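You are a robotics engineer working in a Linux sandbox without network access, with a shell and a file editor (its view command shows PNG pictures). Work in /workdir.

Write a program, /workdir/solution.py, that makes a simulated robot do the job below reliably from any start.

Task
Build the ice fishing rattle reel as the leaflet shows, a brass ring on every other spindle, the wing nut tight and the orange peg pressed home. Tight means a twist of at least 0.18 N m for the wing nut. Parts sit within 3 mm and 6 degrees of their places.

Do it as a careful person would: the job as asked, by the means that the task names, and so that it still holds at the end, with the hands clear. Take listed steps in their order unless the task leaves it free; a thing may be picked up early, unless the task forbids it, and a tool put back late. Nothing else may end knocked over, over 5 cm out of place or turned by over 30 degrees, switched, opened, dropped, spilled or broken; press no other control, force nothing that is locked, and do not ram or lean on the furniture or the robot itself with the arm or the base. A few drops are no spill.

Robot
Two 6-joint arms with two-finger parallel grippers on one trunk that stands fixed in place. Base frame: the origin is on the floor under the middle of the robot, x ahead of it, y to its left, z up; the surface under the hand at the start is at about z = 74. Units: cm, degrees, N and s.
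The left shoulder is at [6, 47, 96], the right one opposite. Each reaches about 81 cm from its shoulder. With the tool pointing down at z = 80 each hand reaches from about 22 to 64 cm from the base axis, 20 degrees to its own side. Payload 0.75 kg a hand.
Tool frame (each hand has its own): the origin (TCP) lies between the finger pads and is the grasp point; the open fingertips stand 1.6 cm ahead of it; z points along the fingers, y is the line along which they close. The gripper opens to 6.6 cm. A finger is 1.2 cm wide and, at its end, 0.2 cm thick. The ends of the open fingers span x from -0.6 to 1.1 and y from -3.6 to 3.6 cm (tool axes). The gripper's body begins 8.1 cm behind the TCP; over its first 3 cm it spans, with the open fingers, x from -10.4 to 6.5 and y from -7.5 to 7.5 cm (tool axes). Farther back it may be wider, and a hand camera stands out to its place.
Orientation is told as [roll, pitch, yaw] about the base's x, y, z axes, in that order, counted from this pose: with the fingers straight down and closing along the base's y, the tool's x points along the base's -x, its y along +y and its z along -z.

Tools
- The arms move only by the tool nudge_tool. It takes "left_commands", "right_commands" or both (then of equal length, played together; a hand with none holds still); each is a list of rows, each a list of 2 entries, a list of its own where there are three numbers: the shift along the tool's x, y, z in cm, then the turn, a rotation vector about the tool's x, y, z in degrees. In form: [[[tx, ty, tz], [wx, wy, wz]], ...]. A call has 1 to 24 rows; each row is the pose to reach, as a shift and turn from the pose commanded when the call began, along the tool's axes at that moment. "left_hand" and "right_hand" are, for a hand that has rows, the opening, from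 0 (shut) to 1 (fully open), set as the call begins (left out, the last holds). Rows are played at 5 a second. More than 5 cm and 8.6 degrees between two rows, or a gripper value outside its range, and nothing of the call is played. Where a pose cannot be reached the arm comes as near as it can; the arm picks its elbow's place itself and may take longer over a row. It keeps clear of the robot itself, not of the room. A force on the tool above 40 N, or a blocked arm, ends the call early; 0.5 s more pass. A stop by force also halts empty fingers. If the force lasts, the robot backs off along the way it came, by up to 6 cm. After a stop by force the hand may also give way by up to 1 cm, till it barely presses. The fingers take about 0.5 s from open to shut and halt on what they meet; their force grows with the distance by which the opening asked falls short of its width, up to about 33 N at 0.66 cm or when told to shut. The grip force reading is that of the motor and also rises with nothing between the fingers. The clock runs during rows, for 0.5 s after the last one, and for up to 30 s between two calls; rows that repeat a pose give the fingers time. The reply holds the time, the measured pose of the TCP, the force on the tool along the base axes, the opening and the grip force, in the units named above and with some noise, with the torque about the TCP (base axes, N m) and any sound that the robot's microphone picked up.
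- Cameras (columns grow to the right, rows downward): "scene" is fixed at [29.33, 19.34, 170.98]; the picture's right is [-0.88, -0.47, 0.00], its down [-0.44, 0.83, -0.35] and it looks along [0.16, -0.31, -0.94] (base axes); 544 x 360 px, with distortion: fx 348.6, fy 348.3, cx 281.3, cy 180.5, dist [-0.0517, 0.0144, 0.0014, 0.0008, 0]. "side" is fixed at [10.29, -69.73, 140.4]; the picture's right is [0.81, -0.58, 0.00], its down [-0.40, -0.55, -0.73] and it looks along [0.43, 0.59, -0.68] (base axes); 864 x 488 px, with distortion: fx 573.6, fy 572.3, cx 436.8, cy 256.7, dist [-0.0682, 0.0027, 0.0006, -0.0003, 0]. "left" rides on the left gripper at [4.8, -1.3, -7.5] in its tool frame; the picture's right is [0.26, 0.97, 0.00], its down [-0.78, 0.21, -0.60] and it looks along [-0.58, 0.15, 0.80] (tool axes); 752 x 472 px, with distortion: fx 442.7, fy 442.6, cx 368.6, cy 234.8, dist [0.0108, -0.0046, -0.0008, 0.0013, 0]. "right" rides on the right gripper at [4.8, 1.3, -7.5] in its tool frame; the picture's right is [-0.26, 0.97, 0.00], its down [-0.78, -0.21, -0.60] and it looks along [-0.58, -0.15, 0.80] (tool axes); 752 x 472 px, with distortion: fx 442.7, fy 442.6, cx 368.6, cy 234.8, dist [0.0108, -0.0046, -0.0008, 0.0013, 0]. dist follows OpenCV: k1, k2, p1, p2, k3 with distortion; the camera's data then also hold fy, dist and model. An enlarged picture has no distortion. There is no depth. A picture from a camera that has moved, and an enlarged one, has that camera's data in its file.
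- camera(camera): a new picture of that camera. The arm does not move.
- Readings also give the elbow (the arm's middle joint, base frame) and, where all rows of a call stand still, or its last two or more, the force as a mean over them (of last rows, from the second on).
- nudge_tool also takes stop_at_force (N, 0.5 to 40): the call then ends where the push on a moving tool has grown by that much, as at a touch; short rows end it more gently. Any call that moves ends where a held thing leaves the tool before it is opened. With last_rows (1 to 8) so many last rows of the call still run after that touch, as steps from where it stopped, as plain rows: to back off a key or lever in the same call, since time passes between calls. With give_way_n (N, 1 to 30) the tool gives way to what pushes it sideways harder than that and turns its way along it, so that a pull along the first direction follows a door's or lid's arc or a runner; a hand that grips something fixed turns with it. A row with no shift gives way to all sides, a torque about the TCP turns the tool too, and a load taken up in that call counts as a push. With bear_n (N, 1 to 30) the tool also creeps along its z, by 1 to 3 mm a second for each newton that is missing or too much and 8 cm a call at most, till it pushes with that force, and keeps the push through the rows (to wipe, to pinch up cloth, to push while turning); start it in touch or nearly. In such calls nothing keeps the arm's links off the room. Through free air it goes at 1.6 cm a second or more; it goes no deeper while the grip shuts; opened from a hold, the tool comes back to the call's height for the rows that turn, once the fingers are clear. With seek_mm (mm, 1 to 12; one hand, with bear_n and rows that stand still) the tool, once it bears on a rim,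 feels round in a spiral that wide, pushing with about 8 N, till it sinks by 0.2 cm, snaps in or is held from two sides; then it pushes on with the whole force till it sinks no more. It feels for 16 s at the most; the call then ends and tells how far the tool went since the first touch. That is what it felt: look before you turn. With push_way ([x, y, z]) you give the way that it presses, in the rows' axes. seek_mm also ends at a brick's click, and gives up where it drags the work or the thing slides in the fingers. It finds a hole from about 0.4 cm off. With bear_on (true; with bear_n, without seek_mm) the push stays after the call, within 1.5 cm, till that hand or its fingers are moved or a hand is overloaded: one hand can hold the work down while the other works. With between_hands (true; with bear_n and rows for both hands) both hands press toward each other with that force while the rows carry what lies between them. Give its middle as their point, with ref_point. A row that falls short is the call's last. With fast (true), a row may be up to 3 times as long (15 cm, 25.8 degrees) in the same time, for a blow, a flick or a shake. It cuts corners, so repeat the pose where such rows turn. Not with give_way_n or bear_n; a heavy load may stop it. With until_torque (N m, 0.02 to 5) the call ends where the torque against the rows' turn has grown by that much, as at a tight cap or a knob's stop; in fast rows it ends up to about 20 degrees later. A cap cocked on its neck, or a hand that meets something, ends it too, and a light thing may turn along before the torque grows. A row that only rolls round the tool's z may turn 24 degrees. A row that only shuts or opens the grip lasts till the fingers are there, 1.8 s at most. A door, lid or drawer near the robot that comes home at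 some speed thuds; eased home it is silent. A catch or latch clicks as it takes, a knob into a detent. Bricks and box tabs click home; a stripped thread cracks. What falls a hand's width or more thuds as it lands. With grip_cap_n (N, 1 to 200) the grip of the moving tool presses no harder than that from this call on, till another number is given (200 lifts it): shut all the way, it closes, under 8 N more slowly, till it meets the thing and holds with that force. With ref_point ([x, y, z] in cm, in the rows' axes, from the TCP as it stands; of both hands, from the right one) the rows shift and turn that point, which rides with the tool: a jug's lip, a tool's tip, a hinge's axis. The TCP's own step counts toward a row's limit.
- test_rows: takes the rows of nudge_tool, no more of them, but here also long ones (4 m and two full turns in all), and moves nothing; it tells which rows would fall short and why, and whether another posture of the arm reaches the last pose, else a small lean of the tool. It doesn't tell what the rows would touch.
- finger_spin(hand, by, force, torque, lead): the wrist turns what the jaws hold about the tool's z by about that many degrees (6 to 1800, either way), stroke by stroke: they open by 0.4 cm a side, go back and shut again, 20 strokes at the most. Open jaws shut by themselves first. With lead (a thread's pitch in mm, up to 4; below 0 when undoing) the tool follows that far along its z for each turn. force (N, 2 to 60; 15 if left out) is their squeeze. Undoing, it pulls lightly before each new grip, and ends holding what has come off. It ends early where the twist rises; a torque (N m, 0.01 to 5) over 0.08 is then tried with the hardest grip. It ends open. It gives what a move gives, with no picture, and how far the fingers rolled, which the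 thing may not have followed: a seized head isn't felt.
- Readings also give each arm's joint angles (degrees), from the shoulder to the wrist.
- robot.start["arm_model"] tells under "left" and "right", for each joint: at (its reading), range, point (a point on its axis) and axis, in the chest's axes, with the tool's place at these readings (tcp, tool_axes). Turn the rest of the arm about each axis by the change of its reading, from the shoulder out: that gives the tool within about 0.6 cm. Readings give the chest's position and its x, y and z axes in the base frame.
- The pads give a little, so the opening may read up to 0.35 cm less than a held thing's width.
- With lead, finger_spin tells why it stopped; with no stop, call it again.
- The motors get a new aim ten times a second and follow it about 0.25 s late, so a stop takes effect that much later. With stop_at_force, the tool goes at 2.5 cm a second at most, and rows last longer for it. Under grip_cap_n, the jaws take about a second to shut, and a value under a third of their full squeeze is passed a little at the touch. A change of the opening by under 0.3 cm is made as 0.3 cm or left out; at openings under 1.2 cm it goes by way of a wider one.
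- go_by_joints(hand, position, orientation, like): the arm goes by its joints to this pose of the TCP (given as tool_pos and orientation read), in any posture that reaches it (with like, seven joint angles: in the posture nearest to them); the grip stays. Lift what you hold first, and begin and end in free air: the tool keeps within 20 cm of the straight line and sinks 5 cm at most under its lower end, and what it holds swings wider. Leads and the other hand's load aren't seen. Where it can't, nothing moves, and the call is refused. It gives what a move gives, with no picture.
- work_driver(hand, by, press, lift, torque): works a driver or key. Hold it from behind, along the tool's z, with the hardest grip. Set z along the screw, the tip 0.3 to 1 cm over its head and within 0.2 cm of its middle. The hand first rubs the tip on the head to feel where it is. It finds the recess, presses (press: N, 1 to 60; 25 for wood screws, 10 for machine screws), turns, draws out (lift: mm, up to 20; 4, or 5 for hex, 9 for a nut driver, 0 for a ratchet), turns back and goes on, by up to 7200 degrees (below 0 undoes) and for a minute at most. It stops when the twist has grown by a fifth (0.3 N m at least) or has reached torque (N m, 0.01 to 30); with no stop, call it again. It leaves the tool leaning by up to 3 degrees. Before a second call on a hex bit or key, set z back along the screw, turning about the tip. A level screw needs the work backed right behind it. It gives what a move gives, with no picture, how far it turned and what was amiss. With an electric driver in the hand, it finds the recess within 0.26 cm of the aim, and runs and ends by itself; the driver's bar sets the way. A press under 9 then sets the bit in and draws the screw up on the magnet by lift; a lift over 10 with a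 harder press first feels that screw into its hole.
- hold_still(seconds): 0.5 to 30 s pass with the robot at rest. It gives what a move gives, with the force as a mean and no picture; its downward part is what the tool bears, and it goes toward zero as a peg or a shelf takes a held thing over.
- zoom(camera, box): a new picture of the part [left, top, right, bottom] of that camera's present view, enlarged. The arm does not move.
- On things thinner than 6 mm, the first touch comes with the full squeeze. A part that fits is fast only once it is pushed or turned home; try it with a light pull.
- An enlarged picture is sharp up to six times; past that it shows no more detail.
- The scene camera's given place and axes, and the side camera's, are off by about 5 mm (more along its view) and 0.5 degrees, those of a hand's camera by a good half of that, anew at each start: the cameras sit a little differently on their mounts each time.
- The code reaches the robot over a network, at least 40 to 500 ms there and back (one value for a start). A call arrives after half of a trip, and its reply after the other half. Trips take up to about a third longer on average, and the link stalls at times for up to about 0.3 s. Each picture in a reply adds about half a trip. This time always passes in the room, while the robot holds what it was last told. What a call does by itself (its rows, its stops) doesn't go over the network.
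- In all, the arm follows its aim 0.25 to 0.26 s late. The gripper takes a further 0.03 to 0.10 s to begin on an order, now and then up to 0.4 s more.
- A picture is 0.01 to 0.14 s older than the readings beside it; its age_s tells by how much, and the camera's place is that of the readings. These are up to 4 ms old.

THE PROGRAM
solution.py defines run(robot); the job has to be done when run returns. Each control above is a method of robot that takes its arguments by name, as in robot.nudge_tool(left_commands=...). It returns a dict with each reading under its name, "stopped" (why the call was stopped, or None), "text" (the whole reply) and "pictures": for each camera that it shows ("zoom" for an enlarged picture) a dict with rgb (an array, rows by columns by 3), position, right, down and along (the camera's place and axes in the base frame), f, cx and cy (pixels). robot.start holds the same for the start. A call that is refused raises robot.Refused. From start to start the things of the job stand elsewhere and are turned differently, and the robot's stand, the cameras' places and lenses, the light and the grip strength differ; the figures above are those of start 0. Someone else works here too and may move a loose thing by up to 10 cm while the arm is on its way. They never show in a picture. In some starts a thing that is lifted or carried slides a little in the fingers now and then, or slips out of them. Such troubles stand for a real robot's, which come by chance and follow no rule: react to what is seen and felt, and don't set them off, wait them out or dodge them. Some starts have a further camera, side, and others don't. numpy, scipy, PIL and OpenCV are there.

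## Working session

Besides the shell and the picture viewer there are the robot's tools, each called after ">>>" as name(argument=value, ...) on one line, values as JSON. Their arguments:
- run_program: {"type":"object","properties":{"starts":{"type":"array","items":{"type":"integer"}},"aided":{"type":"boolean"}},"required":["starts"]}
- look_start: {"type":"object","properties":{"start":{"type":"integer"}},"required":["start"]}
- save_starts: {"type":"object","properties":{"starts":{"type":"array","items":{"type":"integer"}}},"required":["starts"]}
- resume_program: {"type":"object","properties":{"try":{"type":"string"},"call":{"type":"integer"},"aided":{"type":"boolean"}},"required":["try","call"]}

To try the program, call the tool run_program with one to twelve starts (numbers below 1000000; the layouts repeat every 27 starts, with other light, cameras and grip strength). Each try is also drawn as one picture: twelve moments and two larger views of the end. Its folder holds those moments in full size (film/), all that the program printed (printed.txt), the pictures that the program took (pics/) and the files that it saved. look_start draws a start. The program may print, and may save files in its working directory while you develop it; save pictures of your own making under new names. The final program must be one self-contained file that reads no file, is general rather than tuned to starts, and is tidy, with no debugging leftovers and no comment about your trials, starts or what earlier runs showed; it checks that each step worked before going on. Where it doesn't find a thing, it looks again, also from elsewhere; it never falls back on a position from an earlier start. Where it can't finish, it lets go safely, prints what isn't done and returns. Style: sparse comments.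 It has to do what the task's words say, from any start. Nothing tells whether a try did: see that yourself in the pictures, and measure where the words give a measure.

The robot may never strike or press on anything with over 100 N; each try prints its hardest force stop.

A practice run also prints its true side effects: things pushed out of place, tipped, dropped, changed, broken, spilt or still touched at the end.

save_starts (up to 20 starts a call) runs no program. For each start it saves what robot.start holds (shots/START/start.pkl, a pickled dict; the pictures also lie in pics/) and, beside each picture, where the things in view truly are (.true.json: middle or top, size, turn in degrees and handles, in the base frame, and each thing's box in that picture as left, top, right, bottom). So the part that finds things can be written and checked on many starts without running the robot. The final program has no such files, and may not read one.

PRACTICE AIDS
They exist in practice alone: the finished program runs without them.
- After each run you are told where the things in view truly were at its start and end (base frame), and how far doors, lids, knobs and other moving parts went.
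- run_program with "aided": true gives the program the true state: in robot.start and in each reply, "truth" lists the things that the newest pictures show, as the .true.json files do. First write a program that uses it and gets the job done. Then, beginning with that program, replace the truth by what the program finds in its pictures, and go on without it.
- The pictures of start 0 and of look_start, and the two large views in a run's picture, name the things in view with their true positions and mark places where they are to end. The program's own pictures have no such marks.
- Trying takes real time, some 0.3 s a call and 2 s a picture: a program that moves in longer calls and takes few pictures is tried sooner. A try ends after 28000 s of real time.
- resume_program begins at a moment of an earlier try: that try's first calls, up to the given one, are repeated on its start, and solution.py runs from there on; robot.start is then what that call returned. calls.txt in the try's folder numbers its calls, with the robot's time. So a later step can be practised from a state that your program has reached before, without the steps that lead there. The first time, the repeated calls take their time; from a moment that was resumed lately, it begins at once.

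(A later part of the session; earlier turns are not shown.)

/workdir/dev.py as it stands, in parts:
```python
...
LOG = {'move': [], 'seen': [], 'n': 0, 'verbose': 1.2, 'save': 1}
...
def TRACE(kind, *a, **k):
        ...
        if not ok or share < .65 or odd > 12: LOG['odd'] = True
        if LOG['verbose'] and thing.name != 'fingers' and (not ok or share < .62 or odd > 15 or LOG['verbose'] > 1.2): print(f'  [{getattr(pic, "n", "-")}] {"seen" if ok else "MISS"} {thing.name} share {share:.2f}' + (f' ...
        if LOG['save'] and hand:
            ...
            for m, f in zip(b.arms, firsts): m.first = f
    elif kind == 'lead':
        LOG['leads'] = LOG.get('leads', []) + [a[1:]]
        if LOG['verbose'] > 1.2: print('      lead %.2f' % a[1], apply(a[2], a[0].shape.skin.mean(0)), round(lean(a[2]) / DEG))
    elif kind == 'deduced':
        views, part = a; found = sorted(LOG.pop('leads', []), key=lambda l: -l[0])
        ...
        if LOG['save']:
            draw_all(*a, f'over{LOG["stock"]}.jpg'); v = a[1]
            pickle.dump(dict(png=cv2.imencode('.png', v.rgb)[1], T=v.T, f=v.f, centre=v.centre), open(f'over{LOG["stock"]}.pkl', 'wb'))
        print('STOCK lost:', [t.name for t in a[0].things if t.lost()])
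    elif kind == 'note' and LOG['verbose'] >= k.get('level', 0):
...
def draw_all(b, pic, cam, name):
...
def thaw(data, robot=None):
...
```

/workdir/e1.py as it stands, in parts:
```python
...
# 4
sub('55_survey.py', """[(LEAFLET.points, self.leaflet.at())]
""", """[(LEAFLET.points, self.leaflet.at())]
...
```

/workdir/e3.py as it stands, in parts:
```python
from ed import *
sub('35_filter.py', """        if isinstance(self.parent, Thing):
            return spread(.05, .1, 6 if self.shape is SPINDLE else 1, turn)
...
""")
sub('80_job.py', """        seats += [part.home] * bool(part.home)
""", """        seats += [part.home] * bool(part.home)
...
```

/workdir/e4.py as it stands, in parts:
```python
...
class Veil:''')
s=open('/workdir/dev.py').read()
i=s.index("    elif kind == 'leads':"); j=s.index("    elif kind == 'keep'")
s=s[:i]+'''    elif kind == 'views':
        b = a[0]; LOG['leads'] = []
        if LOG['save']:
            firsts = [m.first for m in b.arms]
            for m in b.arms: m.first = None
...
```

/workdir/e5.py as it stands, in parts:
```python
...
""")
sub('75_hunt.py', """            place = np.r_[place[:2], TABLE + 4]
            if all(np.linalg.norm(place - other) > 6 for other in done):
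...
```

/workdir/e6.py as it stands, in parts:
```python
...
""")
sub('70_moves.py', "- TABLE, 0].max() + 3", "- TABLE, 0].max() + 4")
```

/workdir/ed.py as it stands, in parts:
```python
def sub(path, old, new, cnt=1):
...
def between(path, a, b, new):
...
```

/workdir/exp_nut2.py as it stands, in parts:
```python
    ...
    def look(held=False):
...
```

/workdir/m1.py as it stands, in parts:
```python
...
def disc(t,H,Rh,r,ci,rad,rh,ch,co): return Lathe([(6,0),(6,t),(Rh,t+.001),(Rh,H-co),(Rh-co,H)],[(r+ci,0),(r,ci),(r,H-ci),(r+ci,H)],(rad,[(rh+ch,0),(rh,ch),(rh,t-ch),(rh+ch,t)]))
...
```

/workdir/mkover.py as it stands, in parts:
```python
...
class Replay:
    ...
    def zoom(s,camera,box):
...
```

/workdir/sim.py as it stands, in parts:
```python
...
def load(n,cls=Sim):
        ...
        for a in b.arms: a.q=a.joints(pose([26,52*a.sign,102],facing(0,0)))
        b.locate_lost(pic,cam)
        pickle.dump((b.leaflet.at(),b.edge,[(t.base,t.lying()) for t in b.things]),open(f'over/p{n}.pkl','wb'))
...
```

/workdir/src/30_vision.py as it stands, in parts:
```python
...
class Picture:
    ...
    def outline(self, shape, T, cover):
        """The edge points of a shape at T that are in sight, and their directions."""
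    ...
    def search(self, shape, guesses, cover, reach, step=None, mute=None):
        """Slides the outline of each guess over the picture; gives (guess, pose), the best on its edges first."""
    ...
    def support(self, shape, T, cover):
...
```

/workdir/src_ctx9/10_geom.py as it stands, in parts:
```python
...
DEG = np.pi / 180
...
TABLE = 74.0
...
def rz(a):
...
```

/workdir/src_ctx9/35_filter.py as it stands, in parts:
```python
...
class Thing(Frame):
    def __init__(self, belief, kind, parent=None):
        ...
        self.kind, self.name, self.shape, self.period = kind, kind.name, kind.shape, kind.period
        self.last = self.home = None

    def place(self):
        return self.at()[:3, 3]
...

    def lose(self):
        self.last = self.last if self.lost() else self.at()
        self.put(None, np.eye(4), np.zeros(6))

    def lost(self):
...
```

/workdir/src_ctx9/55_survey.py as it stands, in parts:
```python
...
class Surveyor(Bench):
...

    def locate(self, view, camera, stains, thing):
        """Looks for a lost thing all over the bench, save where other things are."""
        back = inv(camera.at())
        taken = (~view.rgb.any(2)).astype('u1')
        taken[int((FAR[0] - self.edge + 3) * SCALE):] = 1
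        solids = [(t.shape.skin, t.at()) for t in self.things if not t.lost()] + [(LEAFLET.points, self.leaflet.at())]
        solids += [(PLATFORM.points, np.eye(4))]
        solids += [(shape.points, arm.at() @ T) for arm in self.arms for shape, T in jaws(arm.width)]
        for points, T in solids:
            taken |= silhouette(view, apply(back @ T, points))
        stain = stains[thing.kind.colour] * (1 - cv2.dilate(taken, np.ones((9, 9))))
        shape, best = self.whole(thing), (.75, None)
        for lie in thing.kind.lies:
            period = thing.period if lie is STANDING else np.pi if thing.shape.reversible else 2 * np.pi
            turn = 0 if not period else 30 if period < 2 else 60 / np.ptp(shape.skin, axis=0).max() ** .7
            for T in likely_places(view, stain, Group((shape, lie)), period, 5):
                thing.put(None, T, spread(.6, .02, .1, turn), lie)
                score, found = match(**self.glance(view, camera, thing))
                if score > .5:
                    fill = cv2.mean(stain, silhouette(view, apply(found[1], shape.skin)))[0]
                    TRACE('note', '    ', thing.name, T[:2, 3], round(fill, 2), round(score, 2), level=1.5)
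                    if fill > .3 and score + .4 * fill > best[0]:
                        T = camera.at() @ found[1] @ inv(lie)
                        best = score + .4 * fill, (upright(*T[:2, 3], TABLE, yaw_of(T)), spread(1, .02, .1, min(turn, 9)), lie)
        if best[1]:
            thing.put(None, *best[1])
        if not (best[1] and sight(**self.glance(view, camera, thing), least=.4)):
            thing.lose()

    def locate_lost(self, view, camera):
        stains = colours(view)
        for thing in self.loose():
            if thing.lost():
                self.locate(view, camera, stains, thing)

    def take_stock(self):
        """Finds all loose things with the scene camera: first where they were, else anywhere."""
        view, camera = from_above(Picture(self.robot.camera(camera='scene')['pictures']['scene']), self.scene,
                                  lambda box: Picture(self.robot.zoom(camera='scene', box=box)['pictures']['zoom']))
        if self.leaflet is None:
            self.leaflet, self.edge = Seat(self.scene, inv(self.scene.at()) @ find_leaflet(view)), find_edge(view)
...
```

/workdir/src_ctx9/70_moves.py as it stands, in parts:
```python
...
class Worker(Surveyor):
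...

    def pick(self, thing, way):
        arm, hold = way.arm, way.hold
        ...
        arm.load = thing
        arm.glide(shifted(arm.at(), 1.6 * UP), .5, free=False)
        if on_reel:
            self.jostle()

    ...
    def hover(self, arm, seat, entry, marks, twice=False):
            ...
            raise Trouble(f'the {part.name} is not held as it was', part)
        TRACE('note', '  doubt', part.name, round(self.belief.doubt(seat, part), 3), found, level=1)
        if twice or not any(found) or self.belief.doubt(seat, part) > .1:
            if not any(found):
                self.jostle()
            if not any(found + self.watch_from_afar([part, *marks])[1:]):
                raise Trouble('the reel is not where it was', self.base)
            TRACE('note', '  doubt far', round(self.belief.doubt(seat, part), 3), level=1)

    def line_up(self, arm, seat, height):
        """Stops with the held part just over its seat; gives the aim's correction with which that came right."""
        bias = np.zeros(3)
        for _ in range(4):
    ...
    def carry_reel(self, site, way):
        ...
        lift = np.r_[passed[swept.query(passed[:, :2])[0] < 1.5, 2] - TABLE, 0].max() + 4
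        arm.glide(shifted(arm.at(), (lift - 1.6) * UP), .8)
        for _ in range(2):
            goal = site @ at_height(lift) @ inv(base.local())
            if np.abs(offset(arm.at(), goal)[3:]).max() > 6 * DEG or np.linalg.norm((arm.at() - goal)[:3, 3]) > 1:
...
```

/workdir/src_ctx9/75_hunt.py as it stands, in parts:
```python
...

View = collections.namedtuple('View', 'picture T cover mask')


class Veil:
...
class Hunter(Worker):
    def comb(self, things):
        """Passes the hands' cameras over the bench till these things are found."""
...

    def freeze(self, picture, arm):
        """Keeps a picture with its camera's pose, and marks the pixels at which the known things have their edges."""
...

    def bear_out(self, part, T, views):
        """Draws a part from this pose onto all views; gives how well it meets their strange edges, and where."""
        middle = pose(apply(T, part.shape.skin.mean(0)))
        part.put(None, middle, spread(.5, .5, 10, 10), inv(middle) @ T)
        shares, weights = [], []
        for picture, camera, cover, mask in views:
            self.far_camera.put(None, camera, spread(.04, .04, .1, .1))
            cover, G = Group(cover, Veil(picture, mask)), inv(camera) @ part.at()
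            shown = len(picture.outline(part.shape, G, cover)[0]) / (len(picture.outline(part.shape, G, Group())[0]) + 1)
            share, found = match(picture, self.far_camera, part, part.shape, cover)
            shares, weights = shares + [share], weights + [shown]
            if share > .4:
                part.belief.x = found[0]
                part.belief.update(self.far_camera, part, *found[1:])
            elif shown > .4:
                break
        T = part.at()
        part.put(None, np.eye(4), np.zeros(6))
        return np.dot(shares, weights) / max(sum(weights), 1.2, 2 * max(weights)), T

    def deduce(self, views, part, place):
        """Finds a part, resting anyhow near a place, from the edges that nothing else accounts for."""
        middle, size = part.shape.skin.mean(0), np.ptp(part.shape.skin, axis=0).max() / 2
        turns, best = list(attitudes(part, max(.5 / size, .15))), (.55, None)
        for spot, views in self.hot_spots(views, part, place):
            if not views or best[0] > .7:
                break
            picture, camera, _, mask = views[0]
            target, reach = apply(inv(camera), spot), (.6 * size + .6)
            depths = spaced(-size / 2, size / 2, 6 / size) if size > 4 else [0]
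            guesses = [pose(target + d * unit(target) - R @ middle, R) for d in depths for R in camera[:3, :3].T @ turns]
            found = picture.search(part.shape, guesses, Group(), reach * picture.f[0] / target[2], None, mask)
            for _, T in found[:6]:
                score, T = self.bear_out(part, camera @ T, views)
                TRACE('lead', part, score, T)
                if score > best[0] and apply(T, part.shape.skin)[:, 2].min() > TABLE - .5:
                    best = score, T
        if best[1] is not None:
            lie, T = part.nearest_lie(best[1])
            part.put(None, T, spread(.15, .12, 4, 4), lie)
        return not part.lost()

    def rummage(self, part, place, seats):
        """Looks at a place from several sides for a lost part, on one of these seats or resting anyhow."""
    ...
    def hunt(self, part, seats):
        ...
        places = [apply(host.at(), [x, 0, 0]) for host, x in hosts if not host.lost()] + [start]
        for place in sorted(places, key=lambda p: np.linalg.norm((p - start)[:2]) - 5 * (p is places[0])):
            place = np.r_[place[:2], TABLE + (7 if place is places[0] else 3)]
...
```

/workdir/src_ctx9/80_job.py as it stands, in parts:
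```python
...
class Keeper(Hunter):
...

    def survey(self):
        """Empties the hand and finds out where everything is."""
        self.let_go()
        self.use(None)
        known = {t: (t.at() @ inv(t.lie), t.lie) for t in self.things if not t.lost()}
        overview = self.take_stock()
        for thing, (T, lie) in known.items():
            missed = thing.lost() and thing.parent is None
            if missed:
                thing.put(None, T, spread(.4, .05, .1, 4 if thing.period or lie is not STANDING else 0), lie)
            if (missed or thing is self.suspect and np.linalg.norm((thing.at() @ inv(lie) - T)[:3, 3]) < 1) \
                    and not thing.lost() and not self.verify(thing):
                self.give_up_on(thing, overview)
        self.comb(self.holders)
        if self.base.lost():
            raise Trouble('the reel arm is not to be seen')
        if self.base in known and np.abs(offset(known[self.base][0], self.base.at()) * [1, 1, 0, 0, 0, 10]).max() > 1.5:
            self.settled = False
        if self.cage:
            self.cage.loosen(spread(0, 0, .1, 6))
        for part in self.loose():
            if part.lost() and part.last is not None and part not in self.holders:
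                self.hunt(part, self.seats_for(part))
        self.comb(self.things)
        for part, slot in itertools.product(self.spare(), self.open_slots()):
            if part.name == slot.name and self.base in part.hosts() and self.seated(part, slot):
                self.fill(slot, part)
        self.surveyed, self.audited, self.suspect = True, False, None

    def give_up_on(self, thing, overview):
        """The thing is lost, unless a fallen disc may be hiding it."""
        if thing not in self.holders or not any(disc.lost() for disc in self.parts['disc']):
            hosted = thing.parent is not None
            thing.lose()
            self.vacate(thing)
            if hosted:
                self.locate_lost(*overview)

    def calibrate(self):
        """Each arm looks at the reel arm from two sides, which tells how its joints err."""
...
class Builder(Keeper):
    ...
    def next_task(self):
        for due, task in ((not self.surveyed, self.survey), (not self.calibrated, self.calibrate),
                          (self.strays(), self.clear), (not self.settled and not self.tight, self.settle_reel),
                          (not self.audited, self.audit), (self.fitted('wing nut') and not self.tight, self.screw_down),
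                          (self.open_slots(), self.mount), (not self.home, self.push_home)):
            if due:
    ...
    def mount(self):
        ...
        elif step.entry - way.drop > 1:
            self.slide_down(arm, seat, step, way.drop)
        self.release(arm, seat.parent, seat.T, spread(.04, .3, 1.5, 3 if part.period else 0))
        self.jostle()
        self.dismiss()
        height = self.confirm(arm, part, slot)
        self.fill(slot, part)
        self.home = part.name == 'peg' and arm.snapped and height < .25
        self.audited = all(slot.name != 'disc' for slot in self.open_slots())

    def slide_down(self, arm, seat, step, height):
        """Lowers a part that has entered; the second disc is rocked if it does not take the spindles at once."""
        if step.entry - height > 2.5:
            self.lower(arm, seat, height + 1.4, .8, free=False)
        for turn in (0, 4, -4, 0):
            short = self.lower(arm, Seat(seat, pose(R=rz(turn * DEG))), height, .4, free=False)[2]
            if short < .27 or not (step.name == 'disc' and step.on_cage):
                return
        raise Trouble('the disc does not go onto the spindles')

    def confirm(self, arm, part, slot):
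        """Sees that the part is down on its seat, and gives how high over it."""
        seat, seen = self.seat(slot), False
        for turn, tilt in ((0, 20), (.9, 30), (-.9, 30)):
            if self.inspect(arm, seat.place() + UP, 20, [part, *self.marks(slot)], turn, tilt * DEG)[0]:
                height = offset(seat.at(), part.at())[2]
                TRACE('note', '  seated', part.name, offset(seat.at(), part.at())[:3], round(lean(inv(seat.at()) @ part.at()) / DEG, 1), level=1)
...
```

```bash
cd /workdir; cat > e7.py <<'E'
from ed import *
sub('35_filter.py','''    def lose(self):
        self.last = self.last if self.lost() else self.at()
        self.put(None, np.eye(4), np.zeros(6))
''','''    def hide(self):
        self.put(None, np.eye(4), np.zeros(6))

    def lose(self):
        self.last = self.last if self.lost() else self.at()
        self.hide()
''')
sub('35_filter.py','''        self.last = self.home = None
''','''        self.last = self.home = None
        self.mirages = []
''')
between('55_survey.py','    def locate(self, view, camera, stains, thing):',None,'''    def locate(self, view, camera, stains, thing):
        """Looks for a lost thing all over the bench, save where other things are; tells whether it was found."""
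        back = inv(camera.at())
        taken = (~view.rgb.any(2)).astype('u1')
        taken[int((FAR[0] - self.edge + 3) * SCALE):] = 1
        solids = [(t.shape.skin, t.at()) for t in self.things if not t.lost()] + [(LEAFLET.points, self.leaflet.at())]
        solids += [(PLATFORM.points, np.eye(4))] + [(thing.shape.skin, T) for T in thing.mirages]
        solids += [(shape.points, arm.at() @ T) for arm in self.arms for shape, T in jaws(arm.width)]
        for points, T in solids:
            taken |= silhouette(view, apply(back @ T, points))
        stain = stains[thing.kind.colour] * (1 - cv2.dilate(taken, np.ones((9, 9))))
        shape, best = self.whole(thing), (.75, None)
        for lie in thing.kind.lies:
            period = thing.period if lie is STANDING else np.pi if thing.shape.reversible else 2 * np.pi
            turn = 0 if not period else 30 if period < 2 else 60 / np.ptp(shape.skin, axis=0).max() ** .7
            for T in likely_places(view, stain, Group((shape, lie)), period, 5):
                thing.put(None, T, spread(.6, .02, .1, turn), lie)
                glance = self.glance(view, camera, thing)
                score, found = match(**glance)
                if score > .5 and glance['picture'].support(shape, found[1], glance['cover'])[0] > .4:
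                    fill = cv2.mean(stain, silhouette(view, apply(found[1], shape.skin)))[0]
                    TRACE('note', '    ', thing.name, T[:2, 3], round(fill, 2), round(score, 2), level=1.5)
                    if fill > .3 and score + .4 * fill > best[0]:
                        T = camera.at() @ found[1] @ inv(lie)
                        best = score + .4 * fill, (upright(*T[:2, 3], TABLE, yaw_of(T)), spread(1, .02, .1, min(turn, 9)), lie)
        if best[1]:
            thing.put(None, *best[1])
        if not (best[1] and sight(**self.glance(view, camera, thing), least=.4)):
            thing.hide()
        return not thing.lost()

    def locate_lost(self, view, camera, things):
        """Gives those of these things that were lost and have been found."""
        stains = colours(view)
        return [t for t in things if t.parent is None and t.lost() and self.locate(view, camera, stains, t)]

    def overview(self):
        view, camera = from_above(Picture(self.robot.camera(camera='scene')['pictures']['scene']), self.scene,
                                  lambda box: Picture(self.robot.zoom(camera='scene', box=box)['pictures']['zoom']))
        if self.leaflet is None:
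            self.leaflet, self.edge = Seat(self.scene, inv(self.scene.at()) @ find_leaflet(view)), find_edge(view)
        return view, camera

    def take_stock(self, view, camera):
        """Looks for the loose things where they were, and for the holders anywhere; gives those left in doubt."""
        missed = {}
        for thing in self.loose():
            thing.mirages = []
            if not thing.lost():
                thing.loosen(spread(.3, 0, 0, 2 if thing.period or thing.lying() else 0))
                if not sight(**self.glance(view, camera, thing), least=.58):
                    missed[thing] = thing.at() @ inv(thing.lie), thing.lie
                    thing.lose()
        found = self.locate_lost(view, camera, self.holders)
        for thing, (T, lie) in missed.items():
            if thing not in found:
                thing.put(None, T, spread(.4, .05, .1, 4 if thing.period or lie is not STANDING else 0), lie)
        return [thing for thing in missed if thing not in found]
''')
between('75_hunt.py','    def comb(self, things):','    def freeze(','''    def spot(self, view, camera, things):
        """Looks for the lost ones of these things in a view from above; what was lost during the work gets a close look."""
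        doubtful = [t for t in self.locate_lost(view, camera, things) if t.last is not None]
        TRACE('stock', self, view, camera)
        refuted = [t for t in doubtful if not self.verify(t)]
        for thing in refuted:
            thing.mirages.append(thing.at())
            thing.hide()
        return refuted

    def comb(self, things):
        """Passes the hands' cameras over the bench till these things are found."""
        for arm, radius, angle in itertools.product(self.arms, (27, 42), (0, 35, 70)):
            if any(t.lost() for t in things):
                way = -arm.sign * angle * DEG
                self.use(arm)
                self.travel(arm, pose(arm.shoulder + radius * heading(way) + 6 * UP, facing(way, -10 * DEG)),
                            opening=FULL_OPENING)
                self.spot(*from_above(arm.picture(), arm.camera), self.things)

''')
between('75_hunt.py','    def bear_out(self, part, T, views):','    def rummage(','''    def bear_out(self, part, T, views):
        """Draws a part from this pose onto the strange edges of all views; gives how well and how fully it meets them."""
        middle = pose(apply(T, part.shape.skin.mean(0)))
        part.put(None, middle, spread(.5, .5, 10, 10), inv(middle) @ T)
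        views = [(picture, camera, Group(cover, Veil(picture, mask))) for picture, camera, cover, mask in views]
        for picture, camera, cover in views:
            self.far_camera.put(None, camera, spread(.04, .04, .1, .1))
            share, found = match(picture, self.far_camera, part, part.shape, cover)
            if share > .4:
                part.belief.x = found[0]
                part.belief.update(self.far_camera, part, *found[1:])
            elif len(picture.outline(part.shape, inv(camera) @ part.at(), cover)[0]) > 80:
                break
        T = part.at()
        part.hide()
        shares, counts = np.array([picture.support(part.shape, inv(camera) @ T, cover) for picture, camera, cover in views]).T
        weights = np.minimum(counts / 80, 1)
        return Lead(shares @ weights / max(weights.sum(), 1.5), (shares - .35) @ counts, T)

    def deduce(self, views, part, place):
        """Finds a part, resting anyhow near a place, from the edges that nothing else accounts for."""
        middle, size = part.shape.skin.mean(0), np.ptp(part.shape.skin, axis=0).max() / 2
        turns, leads = list(attitudes(part, max(.5 / size, .15))), []
        for spot, near in self.hot_spots(views, part, place):
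            if not near or any(lead.share > .6 for lead in leads):
                break
            picture, camera, _, mask = near[0]
            target, reach = apply(inv(camera), spot), (.6 * size + .6)
            depths = spaced(-size / 2, size / 2, 6 / size) if size > 4 else [0]
            guesses = [pose(target + d * unit(target) - R @ middle, R) for d in depths for R in camera[:3, :3].T @ turns]
            found = picture.search(part.shape, guesses, Group(), reach * picture.f[0] / target[2], None, mask)
            leads += [self.bear_out(part, camera @ T, near + [v for v in views if v not in near]) for _, T in found[:6]]
        if part.shape is DISC:
            leads += [self.bear_out(part, lead.T @ pose(UP, np.diag([1, -1, -1])), views) for lead in leads if lead.share > .42]
        TRACE('leads', part, leads)
        leads = [lead for lead in leads if lead.share > .42 and apply(lead.T, part.shape.skin)[:, 2].min() > TABLE - .5]
        if leads:
            lie, T = part.nearest_lie(max(leads, key=lambda lead: lead.weight).T)
            part.put(None, T, spread(.15, .12, 4, 4), lie)
        return bool(leads)

''')
sub('75_hunt.py','''View = collections.namedtuple('View', 'picture T cover mask')
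''','''View = collections.namedtuple('View', 'picture T cover mask')
Lead = collections.namedtuple('Lead', 'share weight T')
''')
sub('75_hunt.py','''                part.put(None, np.eye(4), np.zeros(6))
            views.append''','''                part.hide()
            views.append''')
sub('75_hunt.py','''key=lambda p: np.linalg.norm((p - start)[:2]) - 5 * (p is places[0])):''','''key=lambda p: np.linalg.norm((p - start)[:2]) - 12 * (p is places[0])):''')
between('80_job.py','    def survey(self):','    def calibrate(self):','''    def survey(self):
        """Empties the hand and finds out where everything is."""
        self.let_go()
        self.use(None)
        before = {t: t.at() for t in self.things}
        overview = self.overview()
        doubtful = self.take_stock(*overview)
        if self.suspect and self.suspect not in doubtful and np.linalg.norm(self.suspect.place() - before[self.suspect][:3, 3]) < 1:
            doubtful.append(self.suspect)
        refuted = self.spot(*overview, self.things)
        for thing in doubtful:
            if not thing.lost() and not self.verify(thing) and not self.may_be_hidden(thing):
                thing.lose()
                self.vacate(thing)
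                refuted.append(thing)
        for _ in range(2):
            refuted = refuted and self.spot(*overview, refuted)
        self.comb(self.holders)
        if self.base.lost():
            raise Trouble('the reel arm is not to be seen')
        if np.abs(offset(before[self.base], self.base.at()) * [1, 1, 0, 0, 0, 10]).max() > 1.5:
            self.settled = False
        if self.cage:
            self.cage.loosen(spread(0, 0, .1, 6))
        for part in self.loose():
            if part.lost() and part.last is not None and part not in self.holders:
                self.hunt(part, self.seats_for(part))
        self.comb(self.things)
        for part, slot in itertools.product(self.spare(), self.open_slots()):
            if part.name == slot.name and self.base in part.hosts() and self.seated(part, slot):
                self.fill(slot, part)
        self.surveyed, self.audited, self.suspect = True, False, None

    def may_be_hidden(self, thing):
        """A fallen disc may lie on a holder."""
        return thing in self.holders and any(disc.lost() or disc in self.spare() and disc.raised() for disc in self.parts['disc'])

''')
between('70_moves.py','''        TRACE('note', '  doubt', part.name''','    def line_up(','''        TRACE('note', '  doubt', part.name, round(self.belief.doubt(seat, part), 3), found, level=1)
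        seen = any(f and seat.parent in mark.hosts() for f, mark in zip(found, marks))
        if twice or not seen or self.belief.doubt(seat, part) > .1:
            if not seen:
                self.jostle()
            found = self.watch_from_afar([part, *marks])[1:]
            if not (seen or any(f and seat.parent in mark.hosts() for f, mark in zip(found, marks))):
                raise Trouble(f'the {seat.parent.name} is not where it was', seat.parent)
            TRACE('note', '  doubt far', round(self.belief.doubt(seat, part), 3), level=1)

''')
sub('70_moves.py','''        arm.glide(shifted(arm.at(), (lift - 1.6) * UP), .8)
        for _ in range(2):
''','''        start = arm.at()
        arm.glide(shifted(start, (lift - 1.6) * UP), .8)
        base.loosen(spread(.3, .3, 8, 3))
        level = self.see(arm, base)[0] and lean(base.at()) < 11 * DEG
        TRACE('note', '  reel lifted: lean', round(lean(base.at()) / DEG, 1), level)
        if not level and sum(t is base for t, _, _ in self.tried) < 4:
            arm.glide(shifted(start, -1.6 * UP), .5, free=False)
            self.release(arm, None, upright(*base.place()[:2], TABLE, yaw_of(base.at())), spread(.8, .02, .1, 8))
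            raise Trouble('the reel arm does not hang level', base)
        for _ in range(2):
''')
sub('/workdir/dev.py','''    elif kind == 'lead':
        LOG['leads'] = LOG.get('leads', []) + [a[1:]]
        if LOG['verbose'] > 1.2: print('      lead %.2f' % a[1], apply(a[2], a[0].shape.skin.mean(0)), round(lean(a[2]) / DEG))
''','''    elif kind == 'leads':
        LOG['leads'] = [(l.share, l.T) for l in a[1]]
        if LOG['verbose'] > 1.2:
            for l in a[1]: print('      lead %.2f %.0f' % l[:2], apply(l.T, a[0].shape.skin.mean(0)), round(lean(l.T) / DEG))
''')
sub('/workdir/dev.py',"print('STOCK lost:', [t.name for t in a[0].things if t.lost()])","print('STOCK lost:', [t.name for t in a[0].things if t.lost()], 'located', [(t.name, t.place()) for t in a[0].loose() if t.last is not None and not t.lost() and LOG.get('was_lost', {}).get(t.slots[0])])\n        LOG['was_lost'] = {}")
sub('/workdir/sim.py','b.locate_lost(pic,cam)','b.locate_lost(pic,cam,b.things)')
E
PYTHONPATH=/workdir python e7.py; grep -n "was_lost" dev.py
```

```text
84:        print('STOCK lost:', [t.name for t in a[0].things if t.lost()], 'located', [(t.name, t.place()) for t in a[0].loose() if t.last is not None and not t.lost() and LOG.get('was_lost', {}).get(t.slots[0])])
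85:        LOG['was_lost'] = {}
```

```bash
cd /workdir; cat > e7.py <<'E'
from ed import *
sub('/workdir/dev.py',""", 'located', [(t.name, t.place()) for t in a[0].loose() if t.last is not None and not t.lost() and LOG.get('was_lost', {}).get(t.slots[0])])
        LOG['was_lost'] = {}""",", 'located', [(t.name, t.place()) for t in a[3]])")
sub('/workdir/dev.py',"draw_all(*a, f'over","draw_all(*a[:3], f'over")
sub('75_hunt.py',"TRACE('stock', self, view, camera)","TRACE('stock', self, view, camera, doubtful)")
sub('70_moves.py','    def pick(self, thing, way):','    def pick(self, thing, way, lift=1.6):')
sub('70_moves.py',"arm.glide(shifted(arm.at(), 1.6 * UP), .5, free=False)\n        if on_reel","arm.glide(shifted(arm.at(), lift * UP), .5, free=False)\n        if on_reel")
sub('80_job.py','''(self.strays(), self.clear), (not self.settled and not self.tight, self.settle_reel),
                          (not self.audited, self.audit), (self.fitted('wing nut') and not self.tight, self.screw_down),
''','''(self.strays(), self.clear), (self.wedged(), self.straighten),
                          (not self.settled and not self.tight, self.settle_reel), (not self.audited, self.audit),
                          (self.fitted('wing nut') and not self.tight, self.screw_down),
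''')
sub('80_job.py','''            self.slide_down(arm, seat, step, way.drop)
        self.release(arm, seat.parent''','''            self.slide_down(arm, seat, step, way.drop)
        self.leave(arm, slot, seat)

    def wedged(self):
        """Spindles that stand askew in a hole of the cage, each with that hole's slot."""
        return [(part, slot) for part in self.spare() for slot in self.open_slots()
                if part.name == slot.name == 'spindle' and part.parent is self.cage
                and np.linalg.norm(part.place() - self.seat(slot).place()) < .8]

    def straighten(self):
        """Stands a wedged spindle up and lowers it; pulled at, it would take the disc along."""
        part, slot = self.wedged()[0]
        seat = Seat(self.cage, slot.T @ pose(R=rz(yaw_of(part.local()))))
        way, height = plan(self, part, Target(seat.at(), period=2 * np.pi)), offset(seat.at(), part.at())[2]
        if not way.arm:
            raise Trouble('the wedged spindle cannot be reached', part)
        self.pick(part, way, lift=0)
        self.lower(way.arm, seat, height, .3, free=False)
        self.lower(way.arm, seat, -.05, .3, free=False)
        self.leave(way.arm, slot, seat)

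    def leave(self, arm, slot, seat):
        """Lets the held part go on its seat, and sees that it is down."""
        part = arm.load
        self.release(arm, seat.parent''')
sub('/workdir/dev.py',"if LOG['verbose'] and thing.name != 'fingers' and (not ok","if LOG['verbose'] and thing.name != 'fingers' and sys._getframe(2).f_code.co_name != ('rummage' if not ok else '') and (not ok")
E
PYTHONPATH=/workdir python e7.py; cat > h1.py <<'E'
from lib import *
import time
LOG['verbose']=0;LOG['save']=0
for f in sys.argv[1:]:
    b,views,part,place=thaw(open(f,'rb').read())
    t=time.time();b.deduce(views,part,place)
    L=sorted(LOG['leads'],key=lambda l:-l[0]);mid=lambda T:apply(T,part.shape.skin.mean(0))
    print(f[5:],part.name,'%.0fs'%(time.time()-t),'nothing' if part.lost() else (mid(part.at()),round(lean(part.at())/DEG)),[(round(s,2),round(lean(T)/DEG)) for s,T in L[:3]],flush=True)
E
(ls runs/049_start40[35]/views*.pkl; ls runs/049_start401/views{064,082,118,141,124}.pkl runs/049_start402/views052.pkl runs/049_start400/views{071,104}.pkl) | xargs -P2 -n 1 python h1.py | sed 's/np.float64//g'; ./mk.sh; echo 27 28 29 30 31 32 33 34 35 36 37 38 282 283 284 285 286 287 288 289 290 291 292 293 294 295 > v/ns.txt
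```

```text
049_start403/views019.pkl spacer 3s (array([41.09, -4.8 , 76.68]), 4) [((0.74), 4), ((0.74), 1), ((0.74), 1)]
049_start403/views015.pkl spacer 14s nothing [((0.42), 78), ((0.23), 86), ((0.2), 78)]
049_start405/views019.pkl disc 26s (array([29.12,  8.78, 79.56]), 58) [((0.7), 58), ((0.65), 122), ((0.12), 102)]
049_start400/views071.pkl wing nut 30s nothing [((0.3), 60), ((0.29), 65), ((0.26), 65)]
049_start400/views104.pkl wing nut 31s nothing [((0.33), 67), ((0.33), 62), ((0.3), 60)]
049_start401/views064.pkl washer 4s (array([35.23,  0.47, 74.29]), 6) [((0.84), 6), ((0.82), 1), ((0.82), 2)]
049_start401/views082.pkl collar 15s nothing [((0.3), 40), ((0.28), 62), ((0.25), 50)]
049_start403/views029.pkl disc 122s (array([43.51,  5.65, 75.67]), 170) [((0.7), 170), ((0.52), 10), ((0.23), 111)]
049_start401/views118.pkl collar 15s nothing [((0.3), 62), ((0.27), 80), ((0.26), 61)]
049_start401/views124.pkl collar 17s (array([43.37, -4.06, 76.17]), 53) [((0.46), 53), ((0.43), 55), ((0.32), 64)]
049_start401/views141.pkl collar 19s nothing [((0.41), 56), ((0.41), 57), ((0.38), 56)]
049_start402/views052.pkl spindle 18s (array([26.54, 14.31, 76.69]), 92) [((0.54), 88), ((0.25), 72), ((0.23), 90)]
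ok
```

```bash
cd /workdir; sed -i 's/lead.share > .42 and apply/lead.share > .48 and apply/' src/75_hunt.py; cp exp_full.py exp.py; ./mk.sh; cat v/ns.txt | timeout 560 xargs -P2 -n 13 python sim.py > v/sim.txt 2>&1; grep -v "^SHIFT\|^SITE" v/sim.txt | cut -c1-230
```

```text
ok
0 SITE [32.  6.] -37 from [47.46 -3.86] -82 cost 4.4 tried 1
     [49. 59.] sleL0* reeR1* spaL2 disL1 sleL0 spiR1 spiR1 spiR1 spiR0 spiR0 spiR0 rinR1 rinR2 rinR2 disL1 wasR3 colR3 winR0 pegR1 t 12
13 SITE [28.55 -3.  ] -93 from [ 41.04 -10.18] -168 cost 3.1 tried 9
     [55. 49.] reeR1* spaR2 disL1 sleL0 spiR0 spiR0 spiR0 spiR0 spiR0 spiR0 rinR3 rinR3 rinR1 disL0 wasR3 colR3 winR0 pegR2 t 20
1 SITE [27.64  3.  ] -13 from [36.91 13.33] -88 cost 7.4 tried 62
     [49. 54.] reeL1* spaL1 disL1 sleL1 spiR1 spiR0 spiR0 spiR0 spiR0 spiR0 rinL2 rinR3 rinR1 disL0 wasR5 colR6 winR0 pegL3* pegL1 t 70
2 SITE [41.82 -8.  ] 103 from [55.17 -5.06] 133 cost 4.1 tried 3
     [66. 53.] pegL2* reeR1* spaL1 disL1 sleR1 spiR0 spiR0 spiR0 spiR0 spiR0 spiR0 rinL1 rinR2 rinR1 disL1 wasR3 colR3 winL1 pegL1 t 54
14 SITE [38.36 -7.  ] -9 from [51.23 -5.56] 96 cost 6.7 tried 14
     [63. 51.] pegR2* reeR4* spaR1 disL1 sleL1 spiR0 spiR0 spiR0 spiR0 spiR0 spiR0 rinR2 rinR1 rinR1 disL1 wasR5 colR4 winL1 pegR2 t 134
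3 SITE [27.82  9.  ] -87 from [35.4  13.67] -87 cost 2.5 tried 5
     [44. 60.] reeL1* spaL1 disL1 sleL0 spiR1 spiR2 spiR0 spiR3 spiR0 spiR0 rinL1 rinL2 rinR2 disL0 wasL3 colR5 winR1 pegR1 t 18
15 SITE [41.45 -8.  ] -144 from [52.67 -0.17] -144 cost 7.6 tried 1
     [65. 53.] reeL1* spaL1 disL1 sleL0 spiR0 spiR0 spiR0 spiR0 spiR0 spiR0 rinR1 rinR1 rinR1 disL1 wasR3 colR3 winR2b pegR2 t 15
16 SITE [27.82 -7.  ] 17 from [ 47.65 -11.8 ] 92 cost 5.6 tried 20
there is no way to put the ring on; looking again
     [58. 46.] winL0* reeR1* spaL2 disL1 sleL0 spiR0 spiR0 spiR0 spiR0 spiR0 spiR0 rinR1 rinR1 TROUBLE t 58
17 SITE [28.18  0.  ] -9 from [45.33  0.18] -9 cost 4.4 tried 1
     [52. 52.] rinL0* reeL1* spaL2 disL1 sleL0 spiR0 spiR0 spiR0 spiR0 spiR1 spiR0 rinR1 rinR1 rinL1 disL0 wasR3 colR3 winR2b pegR1 t 18
4 SITE [ 36. -15.] -108 from [56.36 20.61] -123 cost 12.0 tried 52
     [69. 44.] rinR0* reeL4* spaR2 disL2 sleL1 spiR0 spiR0 spiR0 spiR0 spiR0 spiR1 rinR1 rinR1 rinR1 disL1 wasR3 colL4 winL1 pegR5* pegR1 t 119
5 SITE [31.45  7.  ] -43 from [45.56 13.31] -43 cost 4.3 tried 1
     [47. 60.] winR0* reeL1* spaL2 disL1 sleL0 spiR1 spiR1 spiR0 spiR1 spiR0 spiR1 rinR2 rinR1 rinR3 disL0 wasR3 colR3 winR1 pegR2 t 17
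18 SITE [27.09  7.  ] -23 from [47.67  1.32] 97 cost 5.0 tried 1
     [45. 58.] reeL2* spaL2 disL1 sleL0 spiR1 spiR1 spiR3 spiR0 spiR1 spiR0 rinL1 rinL1 rinR2 disL0 wasR3 colR3 winL3b pegR1* pegR1 t 49
6 SITE [38.07  8.34] -94 from [38.07  8.34] -94 cost 2.0 tried 1
     [50. 64.] spaR1 disL1 sleL0 spiR2 spiR2 spiR1 spiR1 spiR0 spiR0 rinL1 rinR2 rinR0 disL0 wasR4 colR4 winR2 pegR0* pegR1 t 24
19 SITE [37.64  5.  ] -102 from [52.43 -0.11] -177 cost 3.9 tried 10
     [53. 61.] sleL1* reeL2* spaL2 disL0 sleL0 spiR2 spiR1 spiR1 spiR0 spiR0 spiR0 rinL3 rinR3 rinR0 disL0 wasL3 colL5 winL1 pegR5 t 27
20 SITE [37.27  5.  ] 15 from [44.02 15.48] -90 cost 7.5 tried 8
     [52. 61.] pegL1* spaR0* rinR1* reeL1* spaR2 disL1 sleL0 spiR2 spiR2 spiR0 spiR0 spiR0 spiR0 rinL1 rinR1 rinR1 disL0 wasR3 colR3 winL1 pegL1 t 69
7 SITE [36.  5.] -66 from [44.85 17.  ] -66 cost 2.7 tried 1
     [52. 60.] spaR2* reeL1* spaR2 disL1 sleL0 spiR2 spiR1 spiR1 spiR0 spiR0 spiR0 rinL2 rinL1 rinR1 disL0 wasR7s colR7 winR0 pegR1* pegR1 t 102
21 SITE [37.73 -5.  ] -100 from [48.25  3.62] -175 cost 4.3 tried 3
     [61. 53.] winR1* reeL1* spaL2 disL1 sleL0 spiR0 spiR0 spiR0 spiR0 spiR0 spiR0 rinR1 rinR1 rinR1 disL0 wasR8s colR8s winR0 pegR1 t 66
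22 SITE [44.18 -9.  ] 121 from [ 58.77 -13.17] 121 cost 4.6 tried 11
     [68. 54.] reeR1* spaL2 disL0 sleL1 spiR0 spiR0 spiR0 spiR0 spiR0 spiR0 rinR1 rinR1 rinR1 disL1 wasR3 colR3 winL3b pegR6 t 17
8 SITE [37.  5.] -90 from [39.89 12.23] -90 cost 3.4 tried 6
     [52. 61.] reeL1* spaL2 disL0 sleL0 spiR2 spiR1 spiR1 spiR0 spiR0 spiR0 rinR3 rinR2 rinR1 disL0 wasR3 colR3 winL3b pegR2* pegR1 t 74
23 SITE [39.91  6.  ] -91 from [52.7  -2.47] 179 cost 6.9 tried 4
     [53. 63.] spaR1* reeL2* spaR2 disL1 sleL0 spiR2 spiR2 spiR0 spiR0 spiR0 spiR0 rinR2 rinR0 rinR4 disL0 wasR3 colR3 winL2b pegR1* pegR1 t 61
9 SITE [27.18 -1.  ] 3 from [48.87 14.32] -72 cost 5.7 tried 1
     [52. 51.] rinL0* reeL1* spaL2 disL1 sleL0 spiR0 spiR0 spiR1 spiR0 spiR1 spiR0 rinR1 rinL2 rinR2 disL0 wasR3 colR3 winR0 pegL2* pegL1 t 57
24 SITE [27.64  6.  ] 90 from [53.65  6.9 ] 180 cost 5.6 tried 1
     [46. 57.] rinL1* reeL1* spaL2 disL1 sleL0 spiR1 spiR1 spiR2 spiR0 spiR1 spiR0 rinL1 rinR2 rinR1 disL0 wasR3 colR3 winR0 pegL1 t 19
```

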